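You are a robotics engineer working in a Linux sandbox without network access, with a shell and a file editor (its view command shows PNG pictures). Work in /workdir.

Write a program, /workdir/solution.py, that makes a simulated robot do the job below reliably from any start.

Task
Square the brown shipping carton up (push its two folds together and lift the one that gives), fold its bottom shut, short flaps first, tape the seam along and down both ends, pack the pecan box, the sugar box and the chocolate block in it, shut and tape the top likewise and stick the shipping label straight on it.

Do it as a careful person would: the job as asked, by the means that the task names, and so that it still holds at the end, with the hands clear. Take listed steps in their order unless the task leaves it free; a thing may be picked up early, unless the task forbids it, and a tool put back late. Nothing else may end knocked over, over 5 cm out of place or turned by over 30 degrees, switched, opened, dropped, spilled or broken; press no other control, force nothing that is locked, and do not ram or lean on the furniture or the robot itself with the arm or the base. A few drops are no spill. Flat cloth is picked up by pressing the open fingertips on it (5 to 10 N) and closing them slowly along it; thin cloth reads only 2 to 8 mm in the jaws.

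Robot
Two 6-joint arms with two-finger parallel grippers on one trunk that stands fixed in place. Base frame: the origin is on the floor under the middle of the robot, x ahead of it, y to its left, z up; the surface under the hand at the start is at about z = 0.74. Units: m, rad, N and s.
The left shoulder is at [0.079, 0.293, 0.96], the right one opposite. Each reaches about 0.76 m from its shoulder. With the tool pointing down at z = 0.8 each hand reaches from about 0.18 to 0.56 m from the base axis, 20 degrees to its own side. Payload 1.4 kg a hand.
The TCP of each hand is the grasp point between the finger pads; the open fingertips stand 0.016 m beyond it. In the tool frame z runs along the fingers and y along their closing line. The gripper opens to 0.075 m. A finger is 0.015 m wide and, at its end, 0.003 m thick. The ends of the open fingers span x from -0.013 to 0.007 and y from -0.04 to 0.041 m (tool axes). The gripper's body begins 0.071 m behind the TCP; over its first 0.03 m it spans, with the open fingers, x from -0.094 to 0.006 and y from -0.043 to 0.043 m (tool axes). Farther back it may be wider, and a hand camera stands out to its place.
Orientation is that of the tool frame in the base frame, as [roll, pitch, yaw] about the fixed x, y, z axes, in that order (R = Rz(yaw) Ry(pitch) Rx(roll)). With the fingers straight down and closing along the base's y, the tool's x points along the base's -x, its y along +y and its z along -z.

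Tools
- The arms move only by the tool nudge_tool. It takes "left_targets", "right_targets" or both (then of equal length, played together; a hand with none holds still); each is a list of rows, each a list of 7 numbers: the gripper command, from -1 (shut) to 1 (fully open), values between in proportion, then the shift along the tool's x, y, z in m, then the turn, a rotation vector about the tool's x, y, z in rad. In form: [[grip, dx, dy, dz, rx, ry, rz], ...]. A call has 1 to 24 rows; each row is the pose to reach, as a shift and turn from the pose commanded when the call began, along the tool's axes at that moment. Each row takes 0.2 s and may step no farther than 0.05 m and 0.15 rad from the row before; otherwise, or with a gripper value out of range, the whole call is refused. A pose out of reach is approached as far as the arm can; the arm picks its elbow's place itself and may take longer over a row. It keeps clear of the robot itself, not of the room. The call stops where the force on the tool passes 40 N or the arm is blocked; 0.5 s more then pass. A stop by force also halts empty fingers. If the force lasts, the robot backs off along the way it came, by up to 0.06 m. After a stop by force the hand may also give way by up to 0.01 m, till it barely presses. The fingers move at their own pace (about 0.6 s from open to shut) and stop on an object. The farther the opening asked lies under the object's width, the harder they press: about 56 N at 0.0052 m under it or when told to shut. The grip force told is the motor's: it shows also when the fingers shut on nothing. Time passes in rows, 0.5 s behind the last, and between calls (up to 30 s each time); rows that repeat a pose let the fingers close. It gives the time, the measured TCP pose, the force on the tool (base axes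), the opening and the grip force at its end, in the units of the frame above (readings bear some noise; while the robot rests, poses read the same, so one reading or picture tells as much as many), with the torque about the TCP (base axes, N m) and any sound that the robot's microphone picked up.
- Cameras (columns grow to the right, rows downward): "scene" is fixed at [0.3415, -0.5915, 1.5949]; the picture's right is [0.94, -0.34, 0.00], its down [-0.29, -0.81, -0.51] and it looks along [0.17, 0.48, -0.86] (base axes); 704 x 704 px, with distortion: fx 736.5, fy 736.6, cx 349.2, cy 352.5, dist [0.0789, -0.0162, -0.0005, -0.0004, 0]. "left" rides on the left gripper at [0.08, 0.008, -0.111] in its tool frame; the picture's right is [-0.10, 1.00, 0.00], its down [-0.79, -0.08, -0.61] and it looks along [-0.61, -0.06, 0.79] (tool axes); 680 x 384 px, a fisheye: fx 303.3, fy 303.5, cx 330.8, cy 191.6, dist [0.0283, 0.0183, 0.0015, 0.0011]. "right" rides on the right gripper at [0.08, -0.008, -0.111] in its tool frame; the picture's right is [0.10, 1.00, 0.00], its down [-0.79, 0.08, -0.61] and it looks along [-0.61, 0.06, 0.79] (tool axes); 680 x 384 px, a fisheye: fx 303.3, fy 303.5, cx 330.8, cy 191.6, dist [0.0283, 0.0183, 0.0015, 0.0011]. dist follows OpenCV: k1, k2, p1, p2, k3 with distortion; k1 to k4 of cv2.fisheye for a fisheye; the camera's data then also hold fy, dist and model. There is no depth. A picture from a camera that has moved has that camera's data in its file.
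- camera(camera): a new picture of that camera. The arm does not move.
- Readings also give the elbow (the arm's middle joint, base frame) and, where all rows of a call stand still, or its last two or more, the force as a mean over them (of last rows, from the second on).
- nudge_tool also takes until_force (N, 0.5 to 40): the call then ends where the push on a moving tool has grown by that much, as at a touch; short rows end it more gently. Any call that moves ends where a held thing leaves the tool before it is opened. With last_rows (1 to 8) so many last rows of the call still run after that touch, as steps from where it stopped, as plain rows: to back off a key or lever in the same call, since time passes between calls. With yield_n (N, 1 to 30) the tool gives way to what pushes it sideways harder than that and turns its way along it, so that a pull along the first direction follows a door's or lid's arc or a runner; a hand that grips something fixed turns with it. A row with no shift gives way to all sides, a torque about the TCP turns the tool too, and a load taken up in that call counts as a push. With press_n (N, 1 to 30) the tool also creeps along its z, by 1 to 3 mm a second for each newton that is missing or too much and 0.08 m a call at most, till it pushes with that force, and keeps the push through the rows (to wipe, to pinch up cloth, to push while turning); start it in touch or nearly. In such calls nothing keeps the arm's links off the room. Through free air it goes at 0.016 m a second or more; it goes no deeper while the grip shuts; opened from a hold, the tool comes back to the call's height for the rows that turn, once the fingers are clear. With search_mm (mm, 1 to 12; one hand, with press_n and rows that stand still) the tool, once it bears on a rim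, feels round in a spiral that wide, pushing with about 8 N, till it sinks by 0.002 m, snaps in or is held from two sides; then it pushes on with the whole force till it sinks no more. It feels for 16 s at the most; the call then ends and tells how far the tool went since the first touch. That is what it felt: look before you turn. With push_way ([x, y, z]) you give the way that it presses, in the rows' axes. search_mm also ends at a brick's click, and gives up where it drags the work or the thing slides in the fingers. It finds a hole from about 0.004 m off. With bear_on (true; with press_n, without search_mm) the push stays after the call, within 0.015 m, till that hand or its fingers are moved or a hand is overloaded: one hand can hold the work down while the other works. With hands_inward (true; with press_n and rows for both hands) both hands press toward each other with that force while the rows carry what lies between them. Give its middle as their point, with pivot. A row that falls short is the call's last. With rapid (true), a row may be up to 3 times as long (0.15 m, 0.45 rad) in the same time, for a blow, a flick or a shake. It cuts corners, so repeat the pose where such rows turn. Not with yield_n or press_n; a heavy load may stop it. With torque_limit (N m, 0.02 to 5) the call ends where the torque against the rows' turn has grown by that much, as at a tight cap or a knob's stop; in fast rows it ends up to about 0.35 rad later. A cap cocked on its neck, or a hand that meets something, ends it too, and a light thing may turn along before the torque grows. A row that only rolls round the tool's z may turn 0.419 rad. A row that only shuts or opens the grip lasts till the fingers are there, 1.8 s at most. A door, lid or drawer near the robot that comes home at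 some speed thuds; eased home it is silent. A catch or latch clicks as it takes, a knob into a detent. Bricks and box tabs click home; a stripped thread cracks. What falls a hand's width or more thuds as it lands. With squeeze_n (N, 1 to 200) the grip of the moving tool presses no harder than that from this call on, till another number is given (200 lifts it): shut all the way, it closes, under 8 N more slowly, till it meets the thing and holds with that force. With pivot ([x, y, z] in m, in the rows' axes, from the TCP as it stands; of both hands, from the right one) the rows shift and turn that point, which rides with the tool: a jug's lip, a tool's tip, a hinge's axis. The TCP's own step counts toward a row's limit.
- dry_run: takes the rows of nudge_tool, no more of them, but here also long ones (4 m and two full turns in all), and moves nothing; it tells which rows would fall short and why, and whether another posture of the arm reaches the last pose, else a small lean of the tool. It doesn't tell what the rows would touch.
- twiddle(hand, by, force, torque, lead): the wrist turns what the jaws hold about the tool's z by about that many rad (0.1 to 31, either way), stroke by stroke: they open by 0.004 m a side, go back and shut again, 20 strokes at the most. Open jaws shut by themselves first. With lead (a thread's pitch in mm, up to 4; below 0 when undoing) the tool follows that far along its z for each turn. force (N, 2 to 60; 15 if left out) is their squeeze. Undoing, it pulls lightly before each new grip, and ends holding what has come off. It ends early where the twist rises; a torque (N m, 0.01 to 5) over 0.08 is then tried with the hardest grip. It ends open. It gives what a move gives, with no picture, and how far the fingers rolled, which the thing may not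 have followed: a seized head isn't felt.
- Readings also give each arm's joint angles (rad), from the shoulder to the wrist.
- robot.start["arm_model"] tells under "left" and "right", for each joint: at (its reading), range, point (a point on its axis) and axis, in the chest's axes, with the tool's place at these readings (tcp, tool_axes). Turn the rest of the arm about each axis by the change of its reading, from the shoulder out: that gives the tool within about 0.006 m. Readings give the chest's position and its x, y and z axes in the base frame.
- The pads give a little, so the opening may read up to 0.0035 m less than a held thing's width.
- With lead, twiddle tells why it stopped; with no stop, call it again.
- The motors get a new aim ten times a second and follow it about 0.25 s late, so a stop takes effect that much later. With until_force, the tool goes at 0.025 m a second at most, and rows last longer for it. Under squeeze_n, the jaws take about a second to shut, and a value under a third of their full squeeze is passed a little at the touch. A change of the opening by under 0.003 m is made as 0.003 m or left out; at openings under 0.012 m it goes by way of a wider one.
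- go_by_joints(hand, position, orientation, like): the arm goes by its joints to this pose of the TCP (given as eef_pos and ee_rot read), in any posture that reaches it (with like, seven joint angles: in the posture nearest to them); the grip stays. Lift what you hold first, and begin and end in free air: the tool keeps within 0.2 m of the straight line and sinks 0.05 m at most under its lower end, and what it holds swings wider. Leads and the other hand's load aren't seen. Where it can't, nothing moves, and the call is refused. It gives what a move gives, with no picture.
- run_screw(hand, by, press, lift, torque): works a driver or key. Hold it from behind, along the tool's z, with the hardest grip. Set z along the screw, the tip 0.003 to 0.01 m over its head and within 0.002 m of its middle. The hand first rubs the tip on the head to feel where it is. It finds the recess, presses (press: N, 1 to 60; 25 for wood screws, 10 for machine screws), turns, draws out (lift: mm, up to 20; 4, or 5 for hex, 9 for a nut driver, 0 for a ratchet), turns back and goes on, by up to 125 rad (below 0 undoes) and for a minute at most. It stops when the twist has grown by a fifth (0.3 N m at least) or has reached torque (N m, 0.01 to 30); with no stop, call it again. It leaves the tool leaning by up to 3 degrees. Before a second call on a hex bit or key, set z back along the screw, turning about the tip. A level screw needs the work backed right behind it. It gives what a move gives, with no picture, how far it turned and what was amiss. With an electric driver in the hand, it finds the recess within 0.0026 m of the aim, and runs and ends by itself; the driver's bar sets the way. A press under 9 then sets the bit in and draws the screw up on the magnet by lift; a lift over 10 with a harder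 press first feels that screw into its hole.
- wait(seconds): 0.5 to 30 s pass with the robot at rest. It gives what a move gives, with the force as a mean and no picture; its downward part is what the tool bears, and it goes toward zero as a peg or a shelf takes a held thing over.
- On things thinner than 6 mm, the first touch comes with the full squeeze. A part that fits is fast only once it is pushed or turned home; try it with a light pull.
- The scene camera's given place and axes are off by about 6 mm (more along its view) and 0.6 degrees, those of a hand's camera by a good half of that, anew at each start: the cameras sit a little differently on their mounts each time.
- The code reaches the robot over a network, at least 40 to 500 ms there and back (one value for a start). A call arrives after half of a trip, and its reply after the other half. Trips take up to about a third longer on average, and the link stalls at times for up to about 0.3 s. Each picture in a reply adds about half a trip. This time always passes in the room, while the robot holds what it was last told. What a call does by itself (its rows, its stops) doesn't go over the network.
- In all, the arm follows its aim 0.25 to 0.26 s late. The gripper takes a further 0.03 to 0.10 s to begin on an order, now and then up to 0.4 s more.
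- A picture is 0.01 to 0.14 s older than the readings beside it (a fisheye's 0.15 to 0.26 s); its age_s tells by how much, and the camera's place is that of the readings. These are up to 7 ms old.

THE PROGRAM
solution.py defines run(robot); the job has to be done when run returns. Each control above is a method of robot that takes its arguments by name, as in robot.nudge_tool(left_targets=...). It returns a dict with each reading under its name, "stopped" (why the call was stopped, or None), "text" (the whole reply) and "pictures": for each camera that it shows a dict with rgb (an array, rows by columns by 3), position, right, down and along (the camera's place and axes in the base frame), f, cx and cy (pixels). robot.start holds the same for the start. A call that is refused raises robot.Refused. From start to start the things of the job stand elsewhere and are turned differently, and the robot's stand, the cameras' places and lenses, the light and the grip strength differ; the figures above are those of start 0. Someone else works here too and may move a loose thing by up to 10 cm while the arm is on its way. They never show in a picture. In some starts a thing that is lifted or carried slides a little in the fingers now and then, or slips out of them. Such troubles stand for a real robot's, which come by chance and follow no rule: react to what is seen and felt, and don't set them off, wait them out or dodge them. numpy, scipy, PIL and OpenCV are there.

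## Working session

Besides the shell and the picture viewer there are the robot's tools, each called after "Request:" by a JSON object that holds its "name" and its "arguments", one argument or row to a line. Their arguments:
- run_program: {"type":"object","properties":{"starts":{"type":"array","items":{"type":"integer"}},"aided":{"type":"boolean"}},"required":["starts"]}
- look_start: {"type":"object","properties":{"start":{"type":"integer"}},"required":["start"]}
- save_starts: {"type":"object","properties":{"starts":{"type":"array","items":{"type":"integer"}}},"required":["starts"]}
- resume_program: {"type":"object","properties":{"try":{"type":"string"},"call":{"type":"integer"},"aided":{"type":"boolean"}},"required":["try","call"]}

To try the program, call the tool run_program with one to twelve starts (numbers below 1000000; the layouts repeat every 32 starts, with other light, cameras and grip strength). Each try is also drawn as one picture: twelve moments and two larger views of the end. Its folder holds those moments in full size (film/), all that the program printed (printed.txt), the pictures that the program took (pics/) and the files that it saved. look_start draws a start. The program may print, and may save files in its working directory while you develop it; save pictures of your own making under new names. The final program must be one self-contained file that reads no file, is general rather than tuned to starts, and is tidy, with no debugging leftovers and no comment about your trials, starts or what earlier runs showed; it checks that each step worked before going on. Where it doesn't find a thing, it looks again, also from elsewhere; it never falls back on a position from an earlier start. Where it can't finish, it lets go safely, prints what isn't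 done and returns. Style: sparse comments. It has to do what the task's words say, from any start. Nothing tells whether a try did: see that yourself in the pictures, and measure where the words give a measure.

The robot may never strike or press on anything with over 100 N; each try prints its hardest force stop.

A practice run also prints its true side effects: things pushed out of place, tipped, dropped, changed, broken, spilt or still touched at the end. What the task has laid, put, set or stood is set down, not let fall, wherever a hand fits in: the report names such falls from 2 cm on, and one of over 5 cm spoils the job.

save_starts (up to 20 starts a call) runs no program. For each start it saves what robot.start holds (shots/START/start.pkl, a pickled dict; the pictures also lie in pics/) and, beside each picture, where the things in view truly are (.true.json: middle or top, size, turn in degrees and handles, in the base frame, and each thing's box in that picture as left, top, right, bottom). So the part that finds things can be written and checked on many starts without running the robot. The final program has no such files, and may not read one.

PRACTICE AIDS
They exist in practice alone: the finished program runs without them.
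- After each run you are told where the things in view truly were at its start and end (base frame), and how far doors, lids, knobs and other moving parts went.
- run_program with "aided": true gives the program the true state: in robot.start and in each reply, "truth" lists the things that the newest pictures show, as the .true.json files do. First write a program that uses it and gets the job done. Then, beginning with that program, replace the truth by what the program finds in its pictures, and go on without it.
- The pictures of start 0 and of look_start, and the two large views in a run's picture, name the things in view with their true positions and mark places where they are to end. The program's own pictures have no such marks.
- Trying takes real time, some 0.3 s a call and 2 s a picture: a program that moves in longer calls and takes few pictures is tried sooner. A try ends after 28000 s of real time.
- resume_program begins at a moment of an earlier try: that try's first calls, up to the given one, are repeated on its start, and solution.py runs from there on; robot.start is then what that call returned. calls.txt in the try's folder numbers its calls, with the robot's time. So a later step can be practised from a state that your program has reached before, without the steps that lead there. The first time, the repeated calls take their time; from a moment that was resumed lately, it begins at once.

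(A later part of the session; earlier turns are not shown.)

```bash
cd /workdir; cat src/b_see.py | head -290
```

```text
# ---------------------------------------------------------------- cameras

JOINT_DOUBT = rad(vec(1, 1, 1, 2.5, 2.5, 2.5))
SAG_DOUBT = rad(vec(0.01, 0.06, 0.08, 1, 0.7, 0.5))
MOUNT_DOUBT = vec(0.003, 0.003, 0.003, 0.007, 0.007, 0.007)
SCENE_DOUBT = vec(0.008, 0.008, 0.01, 0.012, 0.012, 0.012)
SHOT_DOUBT = vec(0.001, 0.001, 0.001, 0.004, 0.004, 0.004)
TABLE_POINTS = lattice([box([0.48, 0, TABLE], [0.32, 1, 0])], 0.018)


class Rig:
    """What the readings are off by: each arm's joint zeros, sag and camera mount, and the scene camera's place."""
    PART = {'left': slice(0, 18), 'right': slice(18, 36), 'scene': slice(36, 42)}
    DOUBT = np.r_[np.tile(np.r_[JOINT_DOUBT, SAG_DOUBT, MOUNT_DOUBT], 2), SCENE_DOUBT]

    def __init__(self):
        self.error = np.zeros(len(self.DOUBT))
        self.greys = {name: [vec(100, 100, 100)] for name in self.PART}

    def offsets(self, h, q):
        error = self.error[self.PART[h]]
        return error[:6] + error[6:12] * own_weight(h, q)

    def joints(self, h, read):
        """The true joint angles at a pose as the robot reads it."""
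        q = ik(h, *read)[0]
        return q + self.offsets(h, q)

    def reading(self, h, pose):
        """What the robot reads at a true pose."""
        q = ik(h, *pose)[0]
        return fk(h, q - self.offsets(h, q - self.offsets(h, q)))


class View:
    """One picture, with the robot's posture when it was taken."""

    def __init__(self, name, picture, read, hands, rig):
        self.name, self.read, self.hands, self.rig = name, read, hands, rig
        u, _, v = np.linalg.svd(np.column_stack([picture['right'], picture['down'], picture['along']]))
        self.told = vec(*picture['position']), u @ v
        self.f, self.c = vec(picture['f'], picture.get('fy', picture['f'])), vec(picture['cx'], picture['cy'])
        self.k, self.fisheye = vec(*picture.get('dist', [0] * 5)), picture.get('model') == 'fisheye'
        self.rgb = cv2.GaussianBlur(np.asarray(picture['rgb'])[..., :3].astype(np.float32), (0, 0), 0.8)
        self.size = vec(self.rgb.shape[1], self.rgb.shape[0])
        self.maps, self.clear = {}, None
        self.place()
        self.grey = self.table_grey()
        rig.greys[name].append(self.grey)

    def place(self, slip=np.zeros(6)):
        """Sets the camera's pose, and how it shifts and turns with each of the rig's errors."""
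        error, (p, R), self.chain = self.rig.error[Rig.PART[self.name]], self.told, np.eye(6)
        self.q = {h: self.rig.joints(h, self.read[h]) for h in SIDE}
        if self.name in SIDE:
            (p0, R0), (p1, R1) = self.read[self.name], fk(self.name, self.q[self.name])
            p, R = p1 + R1 @ R0.T @ (p - p0), R1 @ R0.T @ R
            P, A = axes(self.name, self.q[self.name])
            turns = np.vstack([np.cross(A, p - P).T, A.T])
            self.chain = np.hstack([turns, turns * own_weight(self.name, self.q[self.name]), np.kron(np.eye(2), R1)])
        twist = self.chain[:, -6:] @ error[-6:] + slip
        self.p, self.R = p + twist[:3], rotv(twist[3:]) @ R

    def project(self, P):
        q, k = (P - self.p) @ self.R, self.k
        if self.fisheye:
            r = np.maximum(np.hypot(q[..., 0], q[..., 1]), 1e-9)
            t = np.minimum(np.arctan2(r, q[..., 2]), 1.5)
            return q[..., :2] * (t * np.polyval([*k[3::-1], 1], t * t) / r)[..., None] * self.f + self.c
        x, y = np.moveaxis(np.clip(q[..., :2] / np.maximum(q[..., 2:], 1e-3), -1.2, 1.2), -1, 0)
        r2 = x * x + y * y
        g = 1 + r2 * (k[0] + r2 * (k[1] + r2 * k[4]))
        return np.stack([x * g + 2 * k[2] * x * y + k[3] * (r2 + 2 * x * x),
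                         y * g + k[2] * (r2 + 2 * y * y) + 2 * k[3] * x * y], -1) * self.f + self.c

    def inside(self, uv, rim=3):
        within = ((uv > rim) & (uv < self.size - 1 - rim)).all(-1)
        return within & (norm(uv - self.c, axis=-1) < 1.1 * self.f[0] - rim)

    def robot(self):
        B = np.vstack([arm_balls(h, self.q[h], self.hands[h]) for h in SIDE])
        return B[norm(B[:, :3] - self.p, axis=1) > B[:, 3] + 0.04]

    def hidden(self, P, boxes=(), margin=0.006):
        """Which points the robot or one of the boxes hides."""
        B = self.robot()
        to, far = B[:, :3] - self.p, norm(P - self.p, axis=-1)
        along = np.clip((P - self.p) / far[:, None] @ to.T, 0, far[:, None])
        miss = (to * to).sum(1) - 2 * along * ((P - self.p) / far[:, None] @ to.T) + along * along
        grown = [(c, R, half + margin) for c, R, half in [*boxes, *TRUNK]]
        return (miss < (B[:, 3] + margin) ** 2).any(1) | (struck(self.p, P, grown) < 1)

    def table_grey(self):
        """The colour that the bare table has in this picture, else the one that it mostly has."""
        uv = self.project(TABLE_POINTS)
        u, v = uv[self.inside(uv) & ~self.hidden(TABLE_POINTS)].astype(int).T
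        rgb, grey = self.rgb[v, u] + 1, np.median(self.rig.greys[self.name], 0)
        for within in (0.16, 0.08, 0.05):
            plain = rgb[norm(rgb / rgb.mean(1, keepdims=True) - grey / grey.mean(), axis=1) < within]
            if len(plain) < 80:
                break
            grey = np.median(plain / plain.mean(1, keepdims=True), 0) * np.median(plain.mean(1))
        return grey

    def map(self, colour):
        """How much each pixel is of this colour, from 0 to 1."""
        if colour not in self.maps:
            rgb = self.rgb / self.grey.astype(np.float32) + 0.03
            total = rgb.sum(-1)
            r, g, b = np.moveaxis(rgb / total[..., None], -1, 0)
            self.maps[colour] = COLOURS[colour](r - b, r - g, total / 3).astype(np.float32)
        return self.maps[colour]

    def bears_out(self, colour, P):
        """Above 0 where a point shows the colour, below where it does not, and 0 where it is out of sight."""
        if self.clear is None:
            self.clear, B = np.ones(self.rgb.shape[:2], np.uint8), self.robot()
            B = B[(B[:, :3] - self.p) @ self.R[:, 2] > 0.02]
            for (u, v), r in zip(self.project(B[:, :3]), self.f[0] * (B[:, 3] + 0.004) / norm(B[:, :3] - self.p, axis=1)):
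                cv2.circle(self.clear, (int(u), int(v)), int(r), 0, -1)
        uv = self.project(P)
        u, v = np.moveaxis(np.clip(uv, 0, self.size - 1).astype(int), -1, 0)
        return self.inside(uv) * self.clear[v, u] * (self.map(colour)[v, u] - 0.35)

    def sample(self, colour, uv):
        flat = uv.reshape(-1, 2).astype(np.float32)
        pad = np.vstack([flat, np.zeros((-len(flat) % 1024, 2), np.float32)]).reshape(-1, 1024, 2)
        return cv2.remap(self.map(colour), pad, None, cv2.INTER_LINEAR).ravel()[:len(flat)].reshape(uv.shape[:-1])


def ramp(x, low, high):
    return np.clip((x - low) / (high - low), 0, 1)


COLOURS = {
    'warm': lambda warm, red, light: ramp(warm, 0.01, 0.15),
    'tint': lambda warm, red, light: ramp(warm, 0, 1),
    'plain': lambda warm, red, light: ramp(-warm, -0.13, -0.03),
    'card': lambda warm, red, light: ramp(warm, 0.05, 0.14) * ramp(warm - 1.5 * red, -0.01, 0.03),
    'orange': lambda warm, red, light: ramp(warm, 0.23, 0.3) * ramp(warm - red, 0.06, 0.12),
    'red': lambda warm, red, light: ramp(red - 0.55 * warm, 0.01, 0.07),
    'blue': lambda warm, red, light: ramp(-warm, 0.05, 0.14) * ramp(light, 0.3, 0.6),
    'blue or white': lambda warm, red, light: np.maximum(ramp(-warm, 0.02, 0.14), ramp(light, 1.2, 1.7)),
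    'warm or white': lambda warm, red, light: np.maximum(ramp(warm, 0.01, 0.15), ramp(light, 1.2, 1.6)),
    'white': lambda warm, red, light: ramp(light, 1.1, 1.7),
    'slate': lambda warm, red, light: ramp(-warm, 0.005, 0.045) * ramp(-light, -1.1, -0.85),
}


def struck(eye, P, boxes):
    """Where the rays from the eye through the points first meet a box, as a share of the way to the point."""
    first = np.full(len(P), np.inf)
    for c, R, half in boxes:
        o, d = (eye - c) @ R, (P - eye) @ R + 1e-12
        a, b = (-half - o) / d, (half - o) / d
        enter, leave = np.minimum(a, b).max(1), np.maximum(a, b).min(1)
        first = np.where((enter < leave) & (enter > 0), np.minimum(first, enter), first)
    return first


# ---------------------------------------------------------------- fitting shapes to pictures

def edge_marks(boxes, step):
    """Places along the boxes' edges: (box, point in its half sizes, axis of the edge)."""
    marks = []
    for i, (_, _, half) in enumerate(boxes):
        for axis, signs in itertools.product(range(3), itertools.product((-1, 1), repeat=2)):
            n = int(round(2 * half[axis] / step))
            marks += [(i, np.insert(vec(*signs), axis, (2 * j + 1) / n - 1), axis) for j in range(n)]
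    return [np.array(column) for column in zip(*marks)]


def marked(boxes, marks):
    c, R, half = (np.array(column)[marks[0]] for column in zip(*boxes))
    return c + np.einsum('nij,nj->ni', R, half * marks[1]), R[np.arange(len(R)), :, marks[2]]


def outline(view, boxes, marks, cover):
    """The marks that lie on the visible outline, with their pixels and outward normals."""
    P, along = marked(boxes, marks)
    keep = np.flatnonzero(view.inside(view.project(P), 6))
    P, side = P[keep], np.cross(along[keep], P[keep] - view.p) / view.f[0]
    hit = np.array([np.isfinite(struck(view.p, P + t * side, boxes)) for t in (-4, -1.5, -0.3, 0.3, 1.5, 4)])
    sign = (hit[1] & ~hit[3:].any(0)) * 1 - (hit[4] & ~hit[:3].any(0))
    good = (sign != 0) & (norm(side, axis=1) * view.f[0] > 0.2 * norm(P - view.p, axis=1))
    good[good] = ~view.hidden(P[good], cover)
    keep, P, side = keep[good], P[good], side[good] * sign[good, None]
    uv = view.project(P)
    normal = (view.project(P + 1e-4 * along[keep]) - uv) @ [[0, 1], [-1, 0]]
    normal *= np.sign((normal * (view.project(P + side) - uv)).sum(1, keepdims=True)) / norm(normal, axis=1, keepdims=True)
    return keep, uv, normal


def find_edges(view, colour, uv, normal, reach):
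    """How far out along each normal the colour ends; NaN where it doesn't."""
    t = np.arange(-reach - 4, reach + 5)
    line = uv[:, None] + t[:, None] * normal[:, None]
    profile = np.where(view.inside(line, 1), view.sample(colour, line), np.nan)
    drop = np.lib.stride_tricks.sliding_window_view(profile, 7, axis=1) @ vec(0.2, 0.4, 0.4, 0, -0.4, -0.4, -0.2)
    drop, t, rows = np.nan_to_num(drop), t[3:-3], np.arange(len(uv))
    i = 1 + np.argmax((drop * (1 - 0.5 * (t / (reach + 1)) ** 2))[:, 1:-1], axis=1)
    a, b, c = drop[rows, i - 1], drop[rows, i], drop[rows, i + 1]
    return np.where(b > 0.25, t[i] + np.clip((a - c) / (2 * np.minimum(a - 2 * b + c, -1e-6)), -1, 1), np.nan)


def fit(views, shape, guess, doubt, cover=(), reach=(14, 8, 4, 3), step=0.012, rig=None):
    """Moves shape(values), a dict of boxes by colour, onto its outline in the views; with rig, corrects that too.

    Returns the values, the share of the outline that was found where it should be, and the length looked at.
    """
    n, values, slips = len(guess), np.array(guess, float), np.zeros((len(views), 6))
    marks = {colour: edge_marks(boxes, step) for colour, boxes in shape(values).items()}
    prior = 1 / np.r_[doubt, Rig.DOUBT if rig else [], np.tile(SHOT_DOUBT, len(views))] ** 2
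    for far in reach:
        parts, rows, misses = shape(values), [], []
        tried = [shape(values + 1e-3 * d) for d in np.diag(doubt)]
        for colour, boxes in parts.items():
            P = marked(boxes, marks[colour])[0]
            dP = np.stack([(marked(t[colour], marks[colour])[0] - P) / (1e-3 * d) for t, d in zip(tried, doubt)], -1)
            for i, view in enumerate(views):
                keep, uv, normal = outline(view, boxes, marks[colour], cover)
                if not len(keep):
                    continue
                G = np.column_stack([((view.project(P[keep] + 1e-5 * e) - uv) * normal).sum(1) / 1e-5 for e in np.eye(3)])
                twist = -np.hstack([G, np.cross(P[keep] - view.p, G)])
                J = np.zeros((len(keep), len(prior)))
                J[:, :n] = np.einsum('ni,nij->nj', G, dP[keep])
                J[:, len(prior) - 6 * (len(views) - i):][:, :6] = twist
                if rig:
                    J[:, n:][:, Rig.PART[view.name]] = twist @ view.chain
                rows.append(J)
                misses.append(find_edges(view, colour, uv, normal, far))
        if not rows:
            return values, 0.0, 0.0
        J, miss = np.vstack(rows), np.concatenate(misses)
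        found = np.isfinite(miss)
        J, miss, move = J[found], miss[found], np.zeros(len(prior))
        now = np.r_[values - guess, rig.error if rig else [], slips.ravel()]
        for scale in np.geomspace(far, max(1, far / 5), 4):
            w = 1 / (4 + far) / (1 + ((miss - J @ move) / scale) ** 2) ** 2
            move = np.linalg.solve(J.T * w @ J + np.diag(prior), J.T * w @ miss - prior * now)
        values = values + move[:n]
        slips += move[-slips.size:].reshape(slips.shape)
        if rig:
            rig.error += move[n:-slips.size]
        for view, slip in zip(views, slips):
            view.place(slip)
    fit.slips = slips  # DEV
    for view in views:
        view.place()
    return values, (np.abs(miss - J @ move) < 2).sum() / len(found), step * len(found)


def search(views, parts, centre, spread, tries=1500):
    """The (x, y, yaw) about centre at which the parts, a dict of boxes by colour, best lie on their colours."""
    rng = np.random.default_rng(0)
    clouds = {}
    for colour, boxes in parts.items():
        P = lattice([(c, R, half * 0.92) for c, R, half in boxes], max(half.max() for _, _, half in boxes) / 5)
        clouds[colour] = P[rng.permutation(len(P))[:160]]

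    def score(poses):
        c, s, total = cos(poses[:, 2:]), sin(poses[:, 2:]), 0
        for colour, P in clouds.items():
            W = np.stack([poses[:, :1] + c * P[:, 0] - s * P[:, 1], poses[:, 1:2] + s * P[:, 0] + c * P[:, 1], 0 * c + P[:, 2]], -1)
            total = total + sum(view.bears_out(colour, W).mean(1) for view in views)
        return total / len(clouds)

    poses = vec(*centre) + rng.uniform(-1, 1, (tries, 3)) * spread
    shake = np.minimum(spread, vec(0.02, 0.02, 25))
    for _ in range(7):
        scores = score(poses)
        best = poses[np.argsort(-scores)[:20]]
        poses = np.vstack([best, np.repeat(best, 12, 0) + rng.normal(size=(240, 3)) * shake])
        poses, shake = np.clip(poses, np.subtract(centre, spread), np.add(centre, spread)), shake * 0.65
    return best[0]
```

Request:
{"name": "run_program", "arguments": {
  "starts": [109,118,97,98,99,101,102,106,119,122,126,127],
  "aided": false
}}

```text
start 109: the program ran to its end; ended at 1157 s after 622 calls; force stops 0; side effects: none; picture: runs/104_start109/film.png
truly, at the start (base frame, m): brown shipping carton middle [0.442, -0.057, 0.742], turned -105.0 degrees; pecan box middle [0.477, 0.201, 0.762], turned -85.0 degrees; brown shipping carton inside top [0.394, -0.044, 0.823], turned -105.0 degrees; sugar box middle [0.389, -0.401, 0.762], turned -75.0 degrees; chocolate block middle [0.381, 0.245, 0.753], turned 59.0 degrees; shipping label middle [0.593, 0.225, 0.815], turned -60.0 degrees; brown shipping carton back bottom flap middle [0.308, -0.186, 0.751], turned to 0.0 degrees (shut 90.0, open 0.0); brown shipping carton back wall middle [0.401, -0.211, 0.751], turned to 178.0 degrees (shut 90.0, open 0.0); brown shipping carton right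 bottom flap middle [0.304, -0.216, 0.745], turned to -0.0 degrees (shut 90.0, open 0.0); brown shipping carton right wall middle [0.393, -0.24, 0.745], turned to 2.0 degrees (shut 90.0, open 0.0); brown shipping carton front bottom flap middle [0.349, -0.032, 0.742], turned to 0.0 degrees (shut 90.0, open 0.0); brown shipping carton back top flap middle [0.494, -0.236, 0.751], turned to 0.0 degrees (shut 90.0, open 0.0); brown shipping carton left bottom flap middle [0.361, -0.004, 0.748], turned to 0.0 degrees (shut 90.0, open 0.0); brown shipping carton right top flap middle [0.482, -0.264, 0.745], turned to -0.0 degrees (shut 90.0, open 0.0); brown shipping carton left wall middle [0.45, -0.028, 0.748], turned to 2.0 degrees (shut 90.0, open 0.0); brown shipping carton front top flap middle [0.535, -0.082, 0.742], turned to 0.0 degrees (shut 90.0, open 0.0)
truly, at the end (base frame, m): brown shipping carton middle [0.383, -0.062, 0.797], turned 145.0 degrees; shipping label middle [0.412, -0.026, 0.855], turned -124.0 degrees; brown shipping carton right top flap middle [0.37, 0.049, 0.849], turned to 89.8 degrees (shut 90.0, open 0.0); red tape gun middle [0.608, -0.429, 0.769], turned -14.0 degrees; brown shipping carton right wall middle [0.336, 0.071, 0.797], turned to 87.6 degrees (shut 90.0, open 0.0); brown shipping carton back top flap middle [0.449, 0.042, 0.853], turned to 89.9 degrees (shut 90.0, open 0.0); brown shipping carton back wall middle [0.472, 0.075, 0.797], turned to 92.4 degrees (shut 90.0, open 0.0); brown shipping carton front top flap middle [0.406, -0.029, 0.853], turned to 90.1 degrees (shut 90.0, open 0.0); brown shipping carton left top flap middle [0.484, -0.036, 0.849], turned to 89.8 degrees (shut 90.0, open 0.0); brown shipping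 carton front bottom flap middle [0.406, -0.029, 0.742], turned to 90.0 degrees (shut 90.0, open 0.0); label feeder middle [0.615, 0.238, 0.777], turned -60.0 degrees; brown shipping carton left wall middle [0.519, -0.058, 0.797], turned to 87.6 degrees (shut 90.0, open 0.0)
truly, parts that move: brown shipping carton back bottom flap turns from 90 (shut) to 0 (open) degrees: 0 at the start, -19.8 to 90.3 on the way, 90 at the end; brown shipping carton back wall turns from 90 (shut) to 0 (open) degrees: 178 at the start, 45 to 178 on the way, 92.4 at the end; brown shipping carton right bottom flap turns from 90 (shut) to 0 (open) degrees: -0 at the start, -0 to 148 on the way, 89.7 at the end; brown shipping carton right wall turns from 90 (shut) to 0 (open) degrees: 2 at the start, 2 to 135 on the way, 87.6 at the end; brown shipping carton front bottom flap turns from 90 (shut) to 0 (open) degrees: 0 at the start, -1.5 to 90.4 on the way, 90 at the end; brown shipping carton back top flap turns from 90 (shut) to 0 (open) degrees: 0 at the start, 0 to 90.3 on the way, 89.9 at the end; brown shipping carton left bottom flap turns from 90 (shut) to 0 (open) degrees: 0 at the start, 0 to 147.3 on the way, 89.7 at the end; brown shipping carton right top flap turns from 90 (shut) to 0 (open) degrees: -0 at the start, -0 to 133.8 on the way, 89.8 at the end

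start 118: the program ran to its end; ended at 962 s after 602 calls; force stops 0; side effects: none; picture: runs/104_start118/film.png
truly, at the start (base frame, m): pecan box middle [0.478, 0.24, 0.762], turned 94.0 degrees; brown shipping carton inside top [0.417, -0.049, 0.823], turned -95.0 degrees; sugar box middle [0.359, -0.376, 0.762], turned -119.0 degrees; chocolate block middle [0.374, 0.176, 0.753], turned -174.0 degrees; shipping label middle [0.576, 0.154, 0.815], turned -74.0 degrees; brown shipping carton left bottom flap middle [0.377, -0.016, 0.748], turned to 0.0 degrees (shut 90.0, open 0.0); brown shipping carton back bottom flap middle [0.357, -0.205, 0.751], turned to 0.0 degrees (shut 90.0, open 0.0); brown shipping carton front bottom flap middle [0.371, -0.045, 0.742], turned to 0.0 degrees (shut 90.0, open 0.0); brown shipping carton right bottom flap middle [0.359, -0.235, 0.745], turned to -0.0 degrees (shut 90.0, open 0.0); brown shipping carton left wall middle [0.469, -0.023, 0.748], turned to 2.0 degrees (shut 90.0, open 0.0); brown shipping carton back wall middle [0.453, -0.213, 0.751], turned to 178.0 degrees (shut 90.0, open 0.0); brown shipping carton right wall middle [0.451, -0.243, 0.745], turned to 2.0 degrees (shut 90.0, open 0.0); label feeder middle [0.601, 0.161, 0.777], turned -74.0 degrees; brown shipping carton left top flap middle [0.561, -0.031, 0.748], turned to 0.0 degrees (shut 90.0, open 0.0); brown shipping carton back top flap middle [0.549, -0.221, 0.751], turned to 0.0 degrees (shut 90.0, open 0.0); brown shipping carton right top flap middle [0.543, -0.25, 0.745], turned to -0.0 degrees (shut 90.0, open 0.0)
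truly, at the end (base frame, m): brown shipping carton middle [0.414, -0.095, 0.797], turned 156.0 degrees; shipping label middle [0.435, -0.054, 0.855], turned -114.0 degrees; red tape gun middle [0.592, -0.484, 0.769], turned -11.0 degrees; brown shipping carton right top flap middle [0.383, 0.009, 0.849], turned to 89.8 degrees (shut 90.0, open 0.0); brown shipping carton right wall middle [0.346, 0.026, 0.797], turned to 90.0 degrees (shut 90.0, open 0.0); brown shipping carton back top flap middle [0.465, 0.017, 0.853], turned to 90.0 degrees (shut 90.0, open 0.0); brown shipping carton back wall middle [0.482, 0.054, 0.797], turned to 90.0 degrees (shut 90.0, open 0.0); brown shipping carton front top flap middle [0.431, -0.058, 0.853], turned to 90.1 degrees (shut 90.0, open 0.0); brown shipping carton left top flap middle [0.513, -0.05, 0.849], turned to 89.8 degrees (shut 90.0, open 0.0); label feeder middle [0.601, 0.161, 0.777], turned -74.0 degrees; brown shipping carton front bottom flap middle [0.431, -0.058, 0.742], turned to 90.0 degrees (shut 90.0, open 0.0); brown shipping carton left wall middle [0.55, -0.067, 0.797], turned to 90.0 degrees (shut 90.0, open 0.0)
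truly, parts that move: brown shipping carton left bottom flap turns from 90 (shut) to 0 (open) degrees: 0 at the start, 0 to 147.5 on the way, 89.7 at the end; brown shipping carton back bottom flap turns from 90 (shut) to 0 (open) degrees: 0 at the start, -8.9 to 90.3 on the way, 90 at the end; brown shipping carton front bottom flap turns from 90 (shut) to 0 (open) degrees: 0 at the start, -0.6 to 90.4 on the way, 90 at the end; brown shipping carton right bottom flap turns from 90 (shut) to 0 (open) degrees: -0 at the start, -0 to 147.9 on the way, 89.7 at the end; brown shipping carton left wall turns from 90 (shut) to 0 (open) degrees: 2 at the start, 2 to 135 on the way, 90 at the end; brown shipping carton back wall turns from 90 (shut) to 0 (open) degrees: 178 at the start, 45 to 178 on the way, 90 at the end; brown shipping carton right wall turns from 90 (shut) to 0 (open) degrees: 2 at the start, 2 to 135 on the way, 90 at the end; brown shipping carton left top flap turns from 90 (shut) to 0 (open) degrees: 0 at the start, -1.3 to 133.9 on the way, 89.8 at the end

start 97: the program ran to its end; ended at 1088 s after 637 calls; force stops 0; side effects: none; picture: runs/104_start97/film.png
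truly, at the start (base frame, m): brown shipping carton middle [0.475, 0.0, 0.742], turned -90.0 degrees; pecan box middle [0.453, 0.21, 0.762], turned -87.0 degrees; brown shipping carton inside top [0.425, 0.0, 0.823], turned -90.0 degrees; sugar box middle [0.365, -0.35, 0.762], turned -92.0 degrees; chocolate block middle [0.348, 0.23, 0.753], turned 180.0 degrees; shipping label middle [0.568, 0.21, 0.815], turned -90.0 degrees; brown shipping carton back bottom flap middle [0.379, -0.16, 0.751], turned to 0.0 degrees (shut 90.0, open 0.0); brown shipping carton right bottom flap middle [0.383, -0.19, 0.745], turned to -0.0 degrees (shut 90.0, open 0.0); brown shipping carton front bottom flap middle [0.379, 0.0, 0.742], turned to 0.0 degrees (shut 90.0, open 0.0); brown shipping carton back wall middle [0.475, -0.16, 0.751], turned to 178.0 degrees (shut 90.0, open 0.0); brown shipping carton left bottom flap middle [0.383, 0.03, 0.748], turned to 0.0 degrees (shut 90.0, open 0.0); brown shipping carton right wall middle [0.475, -0.19, 0.745], turned to 2.0 degrees (shut 90.0, open 0.0); brown shipping carton left wall middle [0.475, 0.03, 0.748], turned to 2.0 degrees (shut 90.0, open 0.0); label feeder middle [0.594, 0.21, 0.777], turned -90.0 degrees; brown shipping carton back top flap middle [0.571, -0.16, 0.751], turned to 0.0 degrees (shut 90.0, open 0.0); brown shipping carton right top flap middle [0.567, -0.19, 0.745], turned to -0.0 degrees (shut 90.0, open 0.0)
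truly, at the end (base frame, m): brown shipping carton middle [0.42, -0.075, 0.797], turned 153.0 degrees; pecan box middle [0.465, 0.047, 0.77], turned 151.0 degrees; shipping label middle [0.44, -0.037, 0.855], turned -117.0 degrees; brown shipping carton right top flap middle [0.391, 0.033, 0.849], turned to 89.8 degrees (shut 90.0, open 0.0); red tape gun middle [0.541, -0.414, 0.769], turned 10.0 degrees; brown shipping carton right wall middle [0.354, 0.05, 0.797], turned to 87.6 degrees (shut 90.0, open 0.0); brown shipping carton back top flap middle [0.47, 0.038, 0.853], turned to 90.0 degrees (shut 90.0, open 0.0); brown shipping carton back wall middle [0.488, 0.075, 0.797], turned to 92.4 degrees (shut 90.0, open 0.0); brown shipping carton front top flap middle [0.439, -0.038, 0.853], turned to 90.0 degrees (shut 90.0, open 0.0); brown shipping carton right bottom flap middle [0.391, 0.033, 0.745], turned to 89.7 degrees (shut 90.0, open 0.0); brown shipping carton back bottom flap middle [0.47, 0.038, 0.742], turned to 90.0 degrees (shut 90.0, open 0.0); brown shipping carton left top flap middle [0.517, -0.033, 0.849], turned to 90.3 degrees (shut 90.0, open 0.0); label feeder middle [0.594, 0.21, 0.777], turned -90.0 degrees; brown shipping carton left wall middle [0.554, -0.05, 0.797], turned to 87.6 degrees (shut 90.0, open 0.0)
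truly, parts that move: brown shipping carton back bottom flap turns from 90 (shut) to 0 (open) degrees: 0 at the start, -17.5 to 90.3 on the way, 90 at the end; brown shipping carton right bottom flap turns from 90 (shut) to 0 (open) degrees: -0 at the start, -0 to 150.5 on the way, 89.7 at the end; brown shipping carton front bottom flap turns from 90 (shut) to 0 (open) degrees: 0 at the start, -0.8 to 90.3 on the way, 90 at the end; brown shipping carton back wall turns from 90 (shut) to 0 (open) degrees: 178 at the start, 45 to 178 on the way, 92.4 at the end; brown shipping carton left bottom flap turns from 90 (shut) to 0 (open) degrees: 0 at the start, 0 to 148.1 on the way, 89.7 at the end; brown shipping carton right wall turns from 90 (shut) to 0 (open) degrees: 2 at the start, 2 to 135 on the way, 87.6 at the end; brown shipping carton left wall turns from 90 (shut) to 0 (open) degrees: 2 at the start, 2 to 135 on the way, 87.6 at the end; brown shipping carton back top flap turns from 90 (shut) to 0 (open) degrees: 0 at the start, 0 to 90.3 on the way, 90 at the end
square the carton up: the carton is not square

start 98: the program ran to its end; ended at 1139 s after 621 calls; force stops 0; side effects: none; picture: runs/104_start98/film.png
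truly, at the start (base frame, m): brown shipping carton middle [0.408, 0.128, 0.742], turned -125.0 degrees; pecan box middle [0.379, 0.396, 0.762], turned -109.0 degrees; brown shipping carton inside top [0.367, 0.157, 0.823], turned -125.0 degrees; sugar box middle [0.312, -0.25, 0.762], turned -111.0 degrees; chocolate block middle [0.273, 0.351, 0.753], turned 81.0 degrees; shipping label middle [0.478, 0.347, 0.815], turned -87.0 degrees; brown shipping carton back wall middle [0.317, -0.003, 0.751], turned to 178.0 degrees (shut 90.0, open 0.0); brown shipping carton right wall middle [0.299, -0.028, 0.745], turned to 2.0 degrees (shut 90.0, open 0.0); brown shipping carton back bottom flap middle [0.237, 0.052, 0.751], turned to 0.0 degrees (shut 90.0, open 0.0); brown shipping carton right bottom flap middle [0.224, 0.025, 0.745], turned to -0.0 degrees (shut 90.0, open 0.0); brown shipping carton back top flap middle [0.396, -0.058, 0.751], turned to 0.0 degrees (shut 90.0, open 0.0); brown shipping carton right top flap middle [0.376, -0.08, 0.745], turned to -0.0 degrees (shut 90.0, open 0.0); label feeder middle [0.504, 0.349, 0.777], turned -87.0 degrees; brown shipping carton front bottom flap middle [0.328, 0.183, 0.742], turned to 0.0 degrees (shut 90.0, open 0.0); brown shipping carton left wall middle [0.425, 0.153, 0.748], turned to 2.0 degrees (shut 90.0, open 0.0); brown shipping carton left bottom flap middle [0.349, 0.206, 0.748], turned to 0.0 degrees (shut 90.0, open 0.0)
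truly, at the end (base frame, m): brown shipping carton middle [0.404, -0.079, 0.797], turned 149.0 degrees; shipping label middle [0.426, -0.038, 0.855], turned -121.0 degrees; brown shipping carton right top flap middle [0.383, 0.031, 0.849], turned to 89.7 degrees (shut 90.0, open 0.0); red tape gun middle [0.559, -0.266, 0.769], turned 12.0 degrees; brown shipping carton right wall middle [0.348, 0.051, 0.797], turned to 87.6 degrees (shut 90.0, open 0.0); brown shipping carton back top flap middle [0.462, 0.03, 0.853], turned to 89.9 degrees (shut 90.0, open 0.0); brown shipping carton back wall middle [0.483, 0.064, 0.797], turned to 92.4 degrees (shut 90.0, open 0.0); brown shipping carton front top flap middle [0.425, -0.044, 0.853], turned to 90.0 degrees (shut 90.0, open 0.0); label feeder middle [0.504, 0.349, 0.777], turned -87.0 degrees; brown shipping carton left top flap middle [0.504, -0.045, 0.849], turned to 89.7 degrees (shut 90.0, open 0.0); brown shipping carton left wall middle [0.539, -0.065, 0.797], turned to 87.6 degrees (shut 90.0, open 0.0); leaflet middle [0.714, 0.082, 0.873], turned -82.0 degrees
truly, parts that move: brown shipping carton back wall turns from 90 (shut) to 0 (open) degrees: 178 at the start, 45.9 to 178 on the way, 92.4 at the end; brown shipping carton right wall turns from 90 (shut) to 0 (open) degrees: 2 at the start, 2 to 134.1 on the way, 87.6 at the end; brown shipping carton back bottom flap turns from 90 (shut) to 0 (open) degrees: 0 at the start, -17.4 to 90.3 on the way, 90.1 at the end; brown shipping carton right bottom flap turns from 90 (shut) to 0 (open) degrees: -0 at the start, -0 to 145.4 on the way, 89.7 at the end; brown shipping carton back top flap turns from 90 (shut) to 0 (open) degrees: 0 at the start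, 0 to 90.3 on the way, 89.9 at the end; brown shipping carton right top flap turns from 90 (shut) to 0 (open) degrees: -0 at the start, -1.2 to 133.7 on the way, 89.7 at the end; brown shipping carton front bottom flap turns from 90 (shut) to 0 (open) degrees: 0 at the start, -1.5 to 90.4 on the way, 90 at the end; brown shipping carton left wall turns from 90 (shut) to 0 (open) degrees: 2 at the start, 2 to 134.1 on the way, 87.6 at the end

start 99: the program ran to its end; ended at 1067 s after 641 calls; force stops 0; side effects: none; picture: runs/104_start99/film.png
truly, at the start (base frame, m): brown shipping carton middle [0.493, 0.048, 0.742], turned -87.0 degrees; pecan box middle [0.471, 0.261, 0.762], turned -88.0 degrees; brown shipping carton inside top [0.443, 0.045, 0.823], turned -87.0 degrees; sugar box middle [0.371, -0.305, 0.762], turned 99.0 degrees; chocolate block middle [0.356, 0.277, 0.753], turned 84.0 degrees; shipping label middle [0.606, 0.274, 0.815], turned -68.0 degrees; brown shipping carton back bottom flap middle [0.406, -0.117, 0.751], turned to 0.0 degrees (shut 90.0, open 0.0); brown shipping carton front bottom flap middle [0.396, 0.043, 0.742], turned to 0.0 degrees (shut 90.0, open 0.0); brown shipping carton left bottom flap middle [0.399, 0.073, 0.748], turned to 0.0 degrees (shut 90.0, open 0.0); brown shipping carton right bottom flap middle [0.411, -0.147, 0.745], turned to -0.0 degrees (shut 90.0, open 0.0); brown shipping carton back wall middle [0.502, -0.111, 0.751], turned to 178.0 degrees (shut 90.0, open 0.0); brown shipping carton left wall middle [0.491, 0.078, 0.748], turned to 2.0 degrees (shut 90.0, open 0.0); brown shipping carton right wall middle [0.504, -0.142, 0.745], turned to 2.0 degrees (shut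 90.0, open 0.0); brown shipping carton back top flap middle [0.598, -0.106, 0.751], turned to 0.0 degrees (shut 90.0, open 0.0); brown shipping carton front top flap middle [0.589, 0.054, 0.742], turned to 0.0 degrees (shut 90.0, open 0.0); brown shipping carton left top flap middle [0.583, 0.084, 0.748], turned to 0.0 degrees (shut 90.0, open 0.0)
truly, at the end (base frame, m): brown shipping carton middle [0.408, -0.075, 0.797], turned 153.0 degrees; shipping label middle [0.427, -0.036, 0.855], turned -117.0 degrees; brown shipping carton right top flap middle [0.38, 0.033, 0.849], turned to 89.8 degrees (shut 90.0, open 0.0); red tape gun middle [0.593, -0.39, 0.769], turned 5.0 degrees; brown shipping carton right wall middle [0.343, 0.05, 0.797], turned to 87.6 degrees (shut 90.0, open 0.0); brown shipping carton back top flap middle [0.458, 0.037, 0.853], turned to 90.0 degrees (shut 90.0, open 0.0); brown shipping carton back wall middle [0.477, 0.073, 0.797], turned to 92.4 degrees (shut 90.0, open 0.0); brown shipping carton front top flap middle [0.427, -0.039, 0.853], turned to 90.1 degrees (shut 90.0, open 0.0); brown shipping carton left top flap middle [0.505, -0.035, 0.849], turned to 89.8 degrees (shut 90.0, open 0.0); label feeder middle [0.63, 0.283, 0.777], turned -68.0 degrees; brown shipping carton left wall middle [0.542, -0.052, 0.797], turned to 87.6 degrees (shut 90.0, open 0.0)
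truly, parts that move: brown shipping carton back bottom flap turns from 90 (shut) to 0 (open) degrees: 0 at the start, -18 to 90.3 on the way, 90 at the end; brown shipping carton front bottom flap turns from 90 (shut) to 0 (open) degrees: 0 at the start, -0.6 to 90.4 on the way, 90 at the end; brown shipping carton left bottom flap turns from 90 (shut) to 0 (open) degrees: 0 at the start, 0 to 150.1 on the way, 89.7 at the end; brown shipping carton right bottom flap turns from 90 (shut) to 0 (open) degrees: -0 at the start, -0 to 145 on the way, 89.7 at the end; brown shipping carton back wall turns from 90 (shut) to 0 (open) degrees: 178 at the start, 45 to 178 on the way, 92.4 at the end; brown shipping carton left wall turns from 90 (shut) to 0 (open) degrees: 2 at the start, 2 to 135 on the way, 87.6 at the end; brown shipping carton right wall turns from 90 (shut) to 0 (open) degrees: 2 at the start, 2 to 135 on the way, 87.6 at the end; brown shipping carton back top flap turns from 90 (shut) to 0 (open) degrees: 0 at the start, 0 to 90.3 on the way, 90 at the end
square the carton up: the carton is not square

start 101: the program ran to its end; ended at 1174 s after 613 calls; force stops 0; side effects: none; picture: runs/104_start101/film.png
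truly, at the start (base frame, m): pecan box middle [0.442, 0.373, 0.762], turned 73.0 degrees; brown shipping carton inside top [0.422, 0.098, 0.823], turned -95.0 degrees; sugar box middle [0.345, -0.241, 0.762], turned -80.0 degrees; chocolate block middle [0.31, 0.326, 0.753], turned -73.0 degrees; shipping label middle [0.542, 0.306, 0.815], turned -95.0 degrees; brown shipping carton back bottom flap middle [0.363, -0.057, 0.751], turned to 0.0 degrees (shut 90.0, open 0.0); brown shipping carton right bottom flap middle [0.364, -0.088, 0.745], turned to -0.0 degrees (shut 90.0, open 0.0); brown shipping carton left bottom flap middle [0.382, 0.132, 0.748], turned to 0.0 degrees (shut 90.0, open 0.0); brown shipping carton front bottom flap middle [0.376, 0.102, 0.742], turned to 0.0 degrees (shut 90.0, open 0.0); brown shipping carton back wall middle [0.459, -0.065, 0.751], turned to 178.0 degrees (shut 90.0, open 0.0); brown shipping carton right wall middle [0.456, -0.095, 0.745], turned to 2.0 degrees (shut 90.0, open 0.0); brown shipping carton left wall middle [0.474, 0.124, 0.748], turned to 2.0 degrees (shut 90.0, open 0.0); label feeder middle [0.568, 0.304, 0.777], turned -95.0 degrees; brown shipping carton back top flap middle [0.555, -0.073, 0.751], turned to 0.0 degrees (shut 90.0, open 0.0); brown shipping carton right top flap middle [0.549, -0.103, 0.745], turned to -0.0 degrees (shut 90.0, open 0.0); brown shipping carton left top flap middle [0.566, 0.117, 0.748], turned to 0.0 degrees (shut 90.0, open 0.0)
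truly, at the end (base frame, m): brown shipping carton middle [0.415, -0.081, 0.797], turned 153.0 degrees; shipping label middle [0.434, -0.042, 0.855], turned -117.0 degrees; brown shipping carton right top flap middle [0.387, 0.027, 0.849], turned to 89.8 degrees (shut 90.0, open 0.0); red tape gun middle [0.491, -0.364, 0.769], turned 1.0 degrees; brown shipping carton right wall middle [0.35, 0.044, 0.797], turned to 87.6 degrees (shut 90.0, open 0.0); brown shipping carton back top flap middle [0.465, 0.031, 0.853], turned to 90.0 degrees (shut 90.0, open 0.0); brown shipping carton back wall middle [0.484, 0.067, 0.797], turned to 92.4 degrees (shut 90.0, open 0.0); brown shipping carton front top flap middle [0.434, -0.045, 0.853], turned to 90.1 degrees (shut 90.0, open 0.0); brown shipping carton left top flap middle [0.512, -0.041, 0.849], turned to 89.8 degrees (shut 90.0, open 0.0); label feeder middle [0.568, 0.304, 0.777], turned -95.0 degrees; brown shipping carton front bottom flap middle [0.434, -0.045, 0.742], turned to 90.0 degrees (shut 90.0, open 0.0); brown shipping carton left wall middle [0.549, -0.058, 0.797], turned to 87.6 degrees (shut 90.0, open 0.0)
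truly, parts that move: brown shipping carton back bottom flap turns from 90 (shut) to 0 (open) degrees: 0 at the start, -19.9 to 90.3 on the way, 90 at the end; brown shipping carton right bottom flap turns from 90 (shut) to 0 (open) degrees: -0 at the start, -0 to 146.5 on the way, 89.7 at the end; brown shipping carton left bottom flap turns from 90 (shut) to 0 (open) degrees: 0 at the start, 0 to 151.2 on the way, 89.7 at the end; brown shipping carton front bottom flap turns from 90 (shut) to 0 (open) degrees: 0 at the start, -0.4 to 90.4 on the way, 90 at the end; brown shipping carton back wall turns from 90 (shut) to 0 (open) degrees: 178 at the start, 45 to 178 on the way, 92.4 at the end; brown shipping carton right wall turns from 90 (shut) to 0 (open) degrees: 2 at the start, 2 to 135 on the way, 87.6 at the end; brown shipping carton left wall turns from 90 (shut) to 0 (open) degrees: 2 at the start, 2 to 135 on the way, 87.6 at the end; brown shipping carton back top flap turns from 90 (shut) to 0 (open) degrees: 0 at the start, 0 to 90.3 on the way, 90 at the end

start 102: the program ran to its end; ended at 1217 s after 624 calls; force stops 0; side effects: none; picture: runs/104_start102/film.png
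truly, at the start (base frame, m): pecan box middle [0.525, 0.306, 0.762], turned -119.0 degrees; brown shipping carton inside top [0.404, 0.102, 0.823], turned -83.0 degrees; sugar box middle [0.409, -0.235, 0.762], turned -83.0 degrees; chocolate block middle [0.398, 0.311, 0.753], turned -149.0 degrees; shipping label middle [0.686, 0.313, 0.815], turned -92.0 degrees; brown shipping carton back bottom flap middle [0.377, -0.062, 0.751], turned to 0.0 degrees (shut 90.0, open 0.0); brown shipping carton left bottom flap middle [0.358, 0.127, 0.748], turned to 0.0 degrees (shut 90.0, open 0.0); brown shipping carton right bottom flap middle [0.384, -0.092, 0.745], turned to -0.0 degrees (shut 90.0, open 0.0); brown shipping carton front bottom flap middle [0.358, 0.097, 0.742], turned to 0.0 degrees (shut 90.0, open 0.0); brown shipping carton left wall middle [0.45, 0.138, 0.748], turned to 2.0 degrees (shut 90.0, open 0.0); brown shipping carton back wall middle [0.472, -0.051, 0.751], turned to 178.0 degrees (shut 90.0, open 0.0); brown shipping carton right wall middle [0.476, -0.081, 0.745], turned to 2.0 degrees (shut 90.0, open 0.0); brown shipping carton left top flap middle [0.542, 0.149, 0.748], turned to 0.0 degrees (shut 90.0, open 0.0); brown shipping carton front top flap middle [0.549, 0.119, 0.742], turned to 0.0 degrees (shut 90.0, open 0.0); brown shipping carton back top flap middle [0.568, -0.04, 0.751], turned to 0.0 degrees (shut 90.0, open 0.0); brown shipping carton right top flap middle [0.568, -0.07, 0.745], turned to -0.0 degrees (shut 90.0, open 0.0)
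truly, at the end (base frame, m): brown shipping carton middle [0.416, -0.072, 0.797], turned 153.0 degrees; shipping label middle [0.435, -0.034, 0.855], turned -117.0 degrees; red tape gun middle [0.589, -0.286, 0.769], turned 9.0 degrees; brown shipping carton right top flap middle [0.387, 0.036, 0.849], turned to 89.8 degrees (shut 90.0, open 0.0); brown shipping carton right wall middle [0.35, 0.053, 0.797], turned to 87.6 degrees (shut 90.0, open 0.0); brown shipping carton back top flap middle [0.466, 0.04, 0.853], turned to 90.0 degrees (shut 90.0, open 0.0); brown shipping carton back wall middle [0.484, 0.077, 0.797], turned to 92.4 degrees (shut 90.0, open 0.0); brown shipping carton front top flap middle [0.434, -0.036, 0.853], turned to 90.1 degrees (shut 90.0, open 0.0); brown shipping carton left top flap middle [0.513, -0.031, 0.849], turned to 89.8 degrees (shut 90.0, open 0.0); brown shipping carton left wall middle [0.55, -0.048, 0.797], turned to 87.6 degrees (shut 90.0, open 0.0)
truly, parts that move: brown shipping carton back bottom flap turns from 90 (shut) to 0 (open) degrees: 0 at the start, -20.2 to 90.3 on the way, 90 at the end; brown shipping carton left bottom flap turns from 90 (shut) to 0 (open) degrees: 0 at the start, 0 to 147.8 on the way, 89.7 at the end; brown shipping carton right bottom flap turns from 90 (shut) to 0 (open) degrees: -0 at the start, -0 to 147.4 on the way, 89.7 at the end; brown shipping carton front bottom flap turns from 90 (shut) to 0 (open) degrees: 0 at the start, -1.2 to 90.4 on the way, 90 at the end; brown shipping carton left wall turns from 90 (shut) to 0 (open) degrees: 2 at the start, 2 to 135 on the way, 87.6 at the end; brown shipping carton back wall turns from 90 (shut) to 0 (open) degrees: 178 at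 the start, 45 to 178 on the way, 92.4 at the end; brown shipping carton right wall turns from 90 (shut) to 0 (open) degrees: 2 at the start, 2 to 135 on the way, 87.6 at the end; brown shipping carton left top flap turns from 90 (shut) to 0 (open) degrees: 0 at the start, -1.1 to 147.3 on the way, 89.8 at the end

start 106: the program ran to its end; ended at 1138 s after 596 calls; force stops 0; side effects: none; picture: runs/104_start106/film.png
truly, at the start (base frame, m): brown shipping carton middle [0.402, 0.057, 0.742], turned -82.0 degrees; pecan box middle [0.449, 0.386, 0.762], turned -100.0 degrees; brown shipping carton inside top [0.353, 0.049, 0.823], turned -82.0 degrees; sugar box middle [0.401, -0.325, 0.762], turned -86.0 degrees; chocolate block middle [0.408, 0.248, 0.753], turned 94.0 degrees; shipping label middle [0.607, 0.24, 0.815], turned -110.0 degrees; brown shipping carton back bottom flap middle [0.33, -0.116, 0.751], turned to 0.0 degrees (shut 90.0, open 0.0); brown shipping carton front bottom flap middle [0.306, 0.043, 0.742], turned to 0.0 degrees (shut 90.0, open 0.0); brown shipping carton left bottom flap middle [0.306, 0.073, 0.748], turned to 0.0 degrees (shut 90.0, open 0.0); brown shipping carton back wall middle [0.425, -0.102, 0.751], turned to 178.0 degrees (shut 90.0, open 0.0); brown shipping carton left wall middle [0.397, 0.086, 0.748], turned to 2.0 degrees (shut 90.0, open 0.0); brown shipping carton left top flap middle [0.489, 0.1, 0.748], turned to 0.0 degrees (shut 90.0, open 0.0); brown shipping carton front top flap middle [0.497, 0.071, 0.742], turned to 0.0 degrees (shut 90.0, open 0.0); brown shipping carton back top flap middle [0.52, -0.088, 0.751], turned to 0.0 degrees (shut 90.0, open 0.0);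 label feeder middle [0.632, 0.231, 0.777], turned -110.0 degrees
truly, at the end (base frame, m): brown shipping carton middle [0.416, -0.087, 0.797], turned 151.0 degrees; shipping label middle [0.434, -0.048, 0.855], turned -120.0 degrees; brown shipping carton right top flap middle [0.392, 0.022, 0.849], turned to 89.8 degrees (shut 90.0, open 0.0); red tape gun middle [0.629, -0.385, 0.769], turned 9.0 degrees; brown shipping carton right wall middle [0.356, 0.04, 0.797], turned to 87.6 degrees (shut 90.0, open 0.0); brown shipping carton back top flap middle [0.471, 0.023, 0.853], turned to 90.0 degrees (shut 90.0, open 0.0); brown shipping carton back wall middle [0.491, 0.058, 0.797], turned to 92.4 degrees (shut 90.0, open 0.0); brown shipping carton front top flap middle [0.436, -0.052, 0.853], turned to 90.1 degrees (shut 90.0, open 0.0); brown shipping carton back bottom flap middle [0.471, 0.023, 0.742], turned to 90.0 degrees (shut 90.0, open 0.0); brown shipping carton left top flap middle [0.515, -0.051, 0.848], turned to 91.1 degrees (shut 90.0, open 0.0); label feeder middle [0.632, 0.231, 0.777], turned -110.0 degrees; brown shipping carton front bottom flap middle [0.436, -0.052, 0.742], turned to 90.0 degrees (shut 90.0, open 0.0); brown shipping carton left wall middle [0.551, -0.069, 0.797], turned to 87.6 degrees (shut 90.0, open 0.0)
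truly, parts that move: brown shipping carton back bottom flap turns from 90 (shut) to 0 (open) degrees: 0 at the start, -18.6 to 90.3 on the way, 90 at the end; brown shipping carton front bottom flap turns from 90 (shut) to 0 (open) degrees: 0 at the start, -1.5 to 90.4 on the way, 90 at the end; brown shipping carton left bottom flap turns from 90 (shut) to 0 (open) degrees: 0 at the start, 0 to 152.2 on the way, 89.7 at the end; brown shipping carton back wall turns from 90 (shut) to 0 (open) degrees: 178 at the start, 45 to 178 on the way, 92.4 at the end; brown shipping carton left wall turns from 90 (shut) to 0 (open) degrees: 2 at the start, 2 to 135 on the way, 87.6 at the end; brown shipping carton left top flap turns from 90 (shut) to 0 (open) degrees: 0 at the start, -1.7 to 149.9 on the way, 91.1 at the end; brown shipping carton front top flap turns from 90 (shut) to 0 (open) degrees: 0 at the start, -2.2 to 90.3 on the way, 90.1 at the end; brown shipping carton back top flap turns from 90 (shut) to 0 (open) degrees: 0 at the start, -0.8 to 90.3 on the way, 90 at the end

start 119: the program ran to its end; ended at 964 s after 602 calls; force stops 0; side effects: none; picture: runs/104_start119/film.png
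truly, at the start (base frame, m): brown shipping carton middle [0.47, -0.032, 0.742], turned -80.0 degrees; pecan box middle [0.398, 0.276, 0.762], turned 12.0 degrees; brown shipping carton inside top [0.422, -0.041, 0.823], turned -80.0 degrees; sugar box middle [0.335, -0.389, 0.762], turned -108.0 degrees; chocolate block middle [0.415, 0.173, 0.753], turned -133.0 degrees; shipping label middle [0.561, 0.272, 0.815], turned -102.0 degrees; brown shipping carton left bottom flap middle [0.374, -0.018, 0.748], turned to 0.0 degrees (shut 90.0, open 0.0); brown shipping carton front bottom flap middle [0.376, -0.049, 0.742], turned to 0.0 degrees (shut 90.0, open 0.0); brown shipping carton left wall middle [0.465, -0.002, 0.748], turned to 2.0 degrees (shut 90.0, open 0.0); brown shipping carton back bottom flap middle [0.403, -0.206, 0.751], turned to 0.0 degrees (shut 90.0, open 0.0); brown shipping carton left top flap middle [0.556, 0.014, 0.748], turned to 0.0 degrees (shut 90.0, open 0.0); brown shipping carton right bottom flap middle [0.412, -0.235, 0.745], turned to -0.0 degrees (shut 90.0, open 0.0); label feeder middle [0.586, 0.267, 0.777], turned -102.0 degrees; brown shipping carton front top flap middle [0.565, -0.015, 0.742], turned to 0.0 degrees (shut 90.0, open 0.0); brown shipping carton back wall middle [0.498, -0.19, 0.751], turned to 178.0 degrees (shut 90.0, open 0.0); brown shipping carton right wall middle [0.503, -0.219, 0.745], turned to 2.0 degrees (shut 90.0, open 0.0)
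truly, at the end (base frame, m): brown shipping carton middle [0.406, -0.086, 0.797], turned 153.0 degrees; shipping label middle [0.423, -0.044, 0.855], turned -117.0 degrees; red tape gun middle [0.546, -0.377, 0.769], turned 30.0 degrees; brown shipping carton right wall middle [0.341, 0.04, 0.797], turned to 87.6 degrees (shut 90.0, open 0.0); brown shipping carton back top flap middle [0.456, 0.027, 0.853], turned to 90.0 degrees (shut 90.0, open 0.0); brown shipping carton front top flap middle [0.424, -0.049, 0.853], turned to 90.1 degrees (shut 90.0, open 0.0); label feeder middle [0.586, 0.267, 0.777], turned -102.0 degrees; brown shipping carton front bottom flap middle [0.424, -0.049, 0.742], turned to 90.0 degrees (shut 90.0, open 0.0); brown shipping carton left wall middle [0.54, -0.062, 0.797], turned to 87.6 degrees (shut 90.0, open 0.0)
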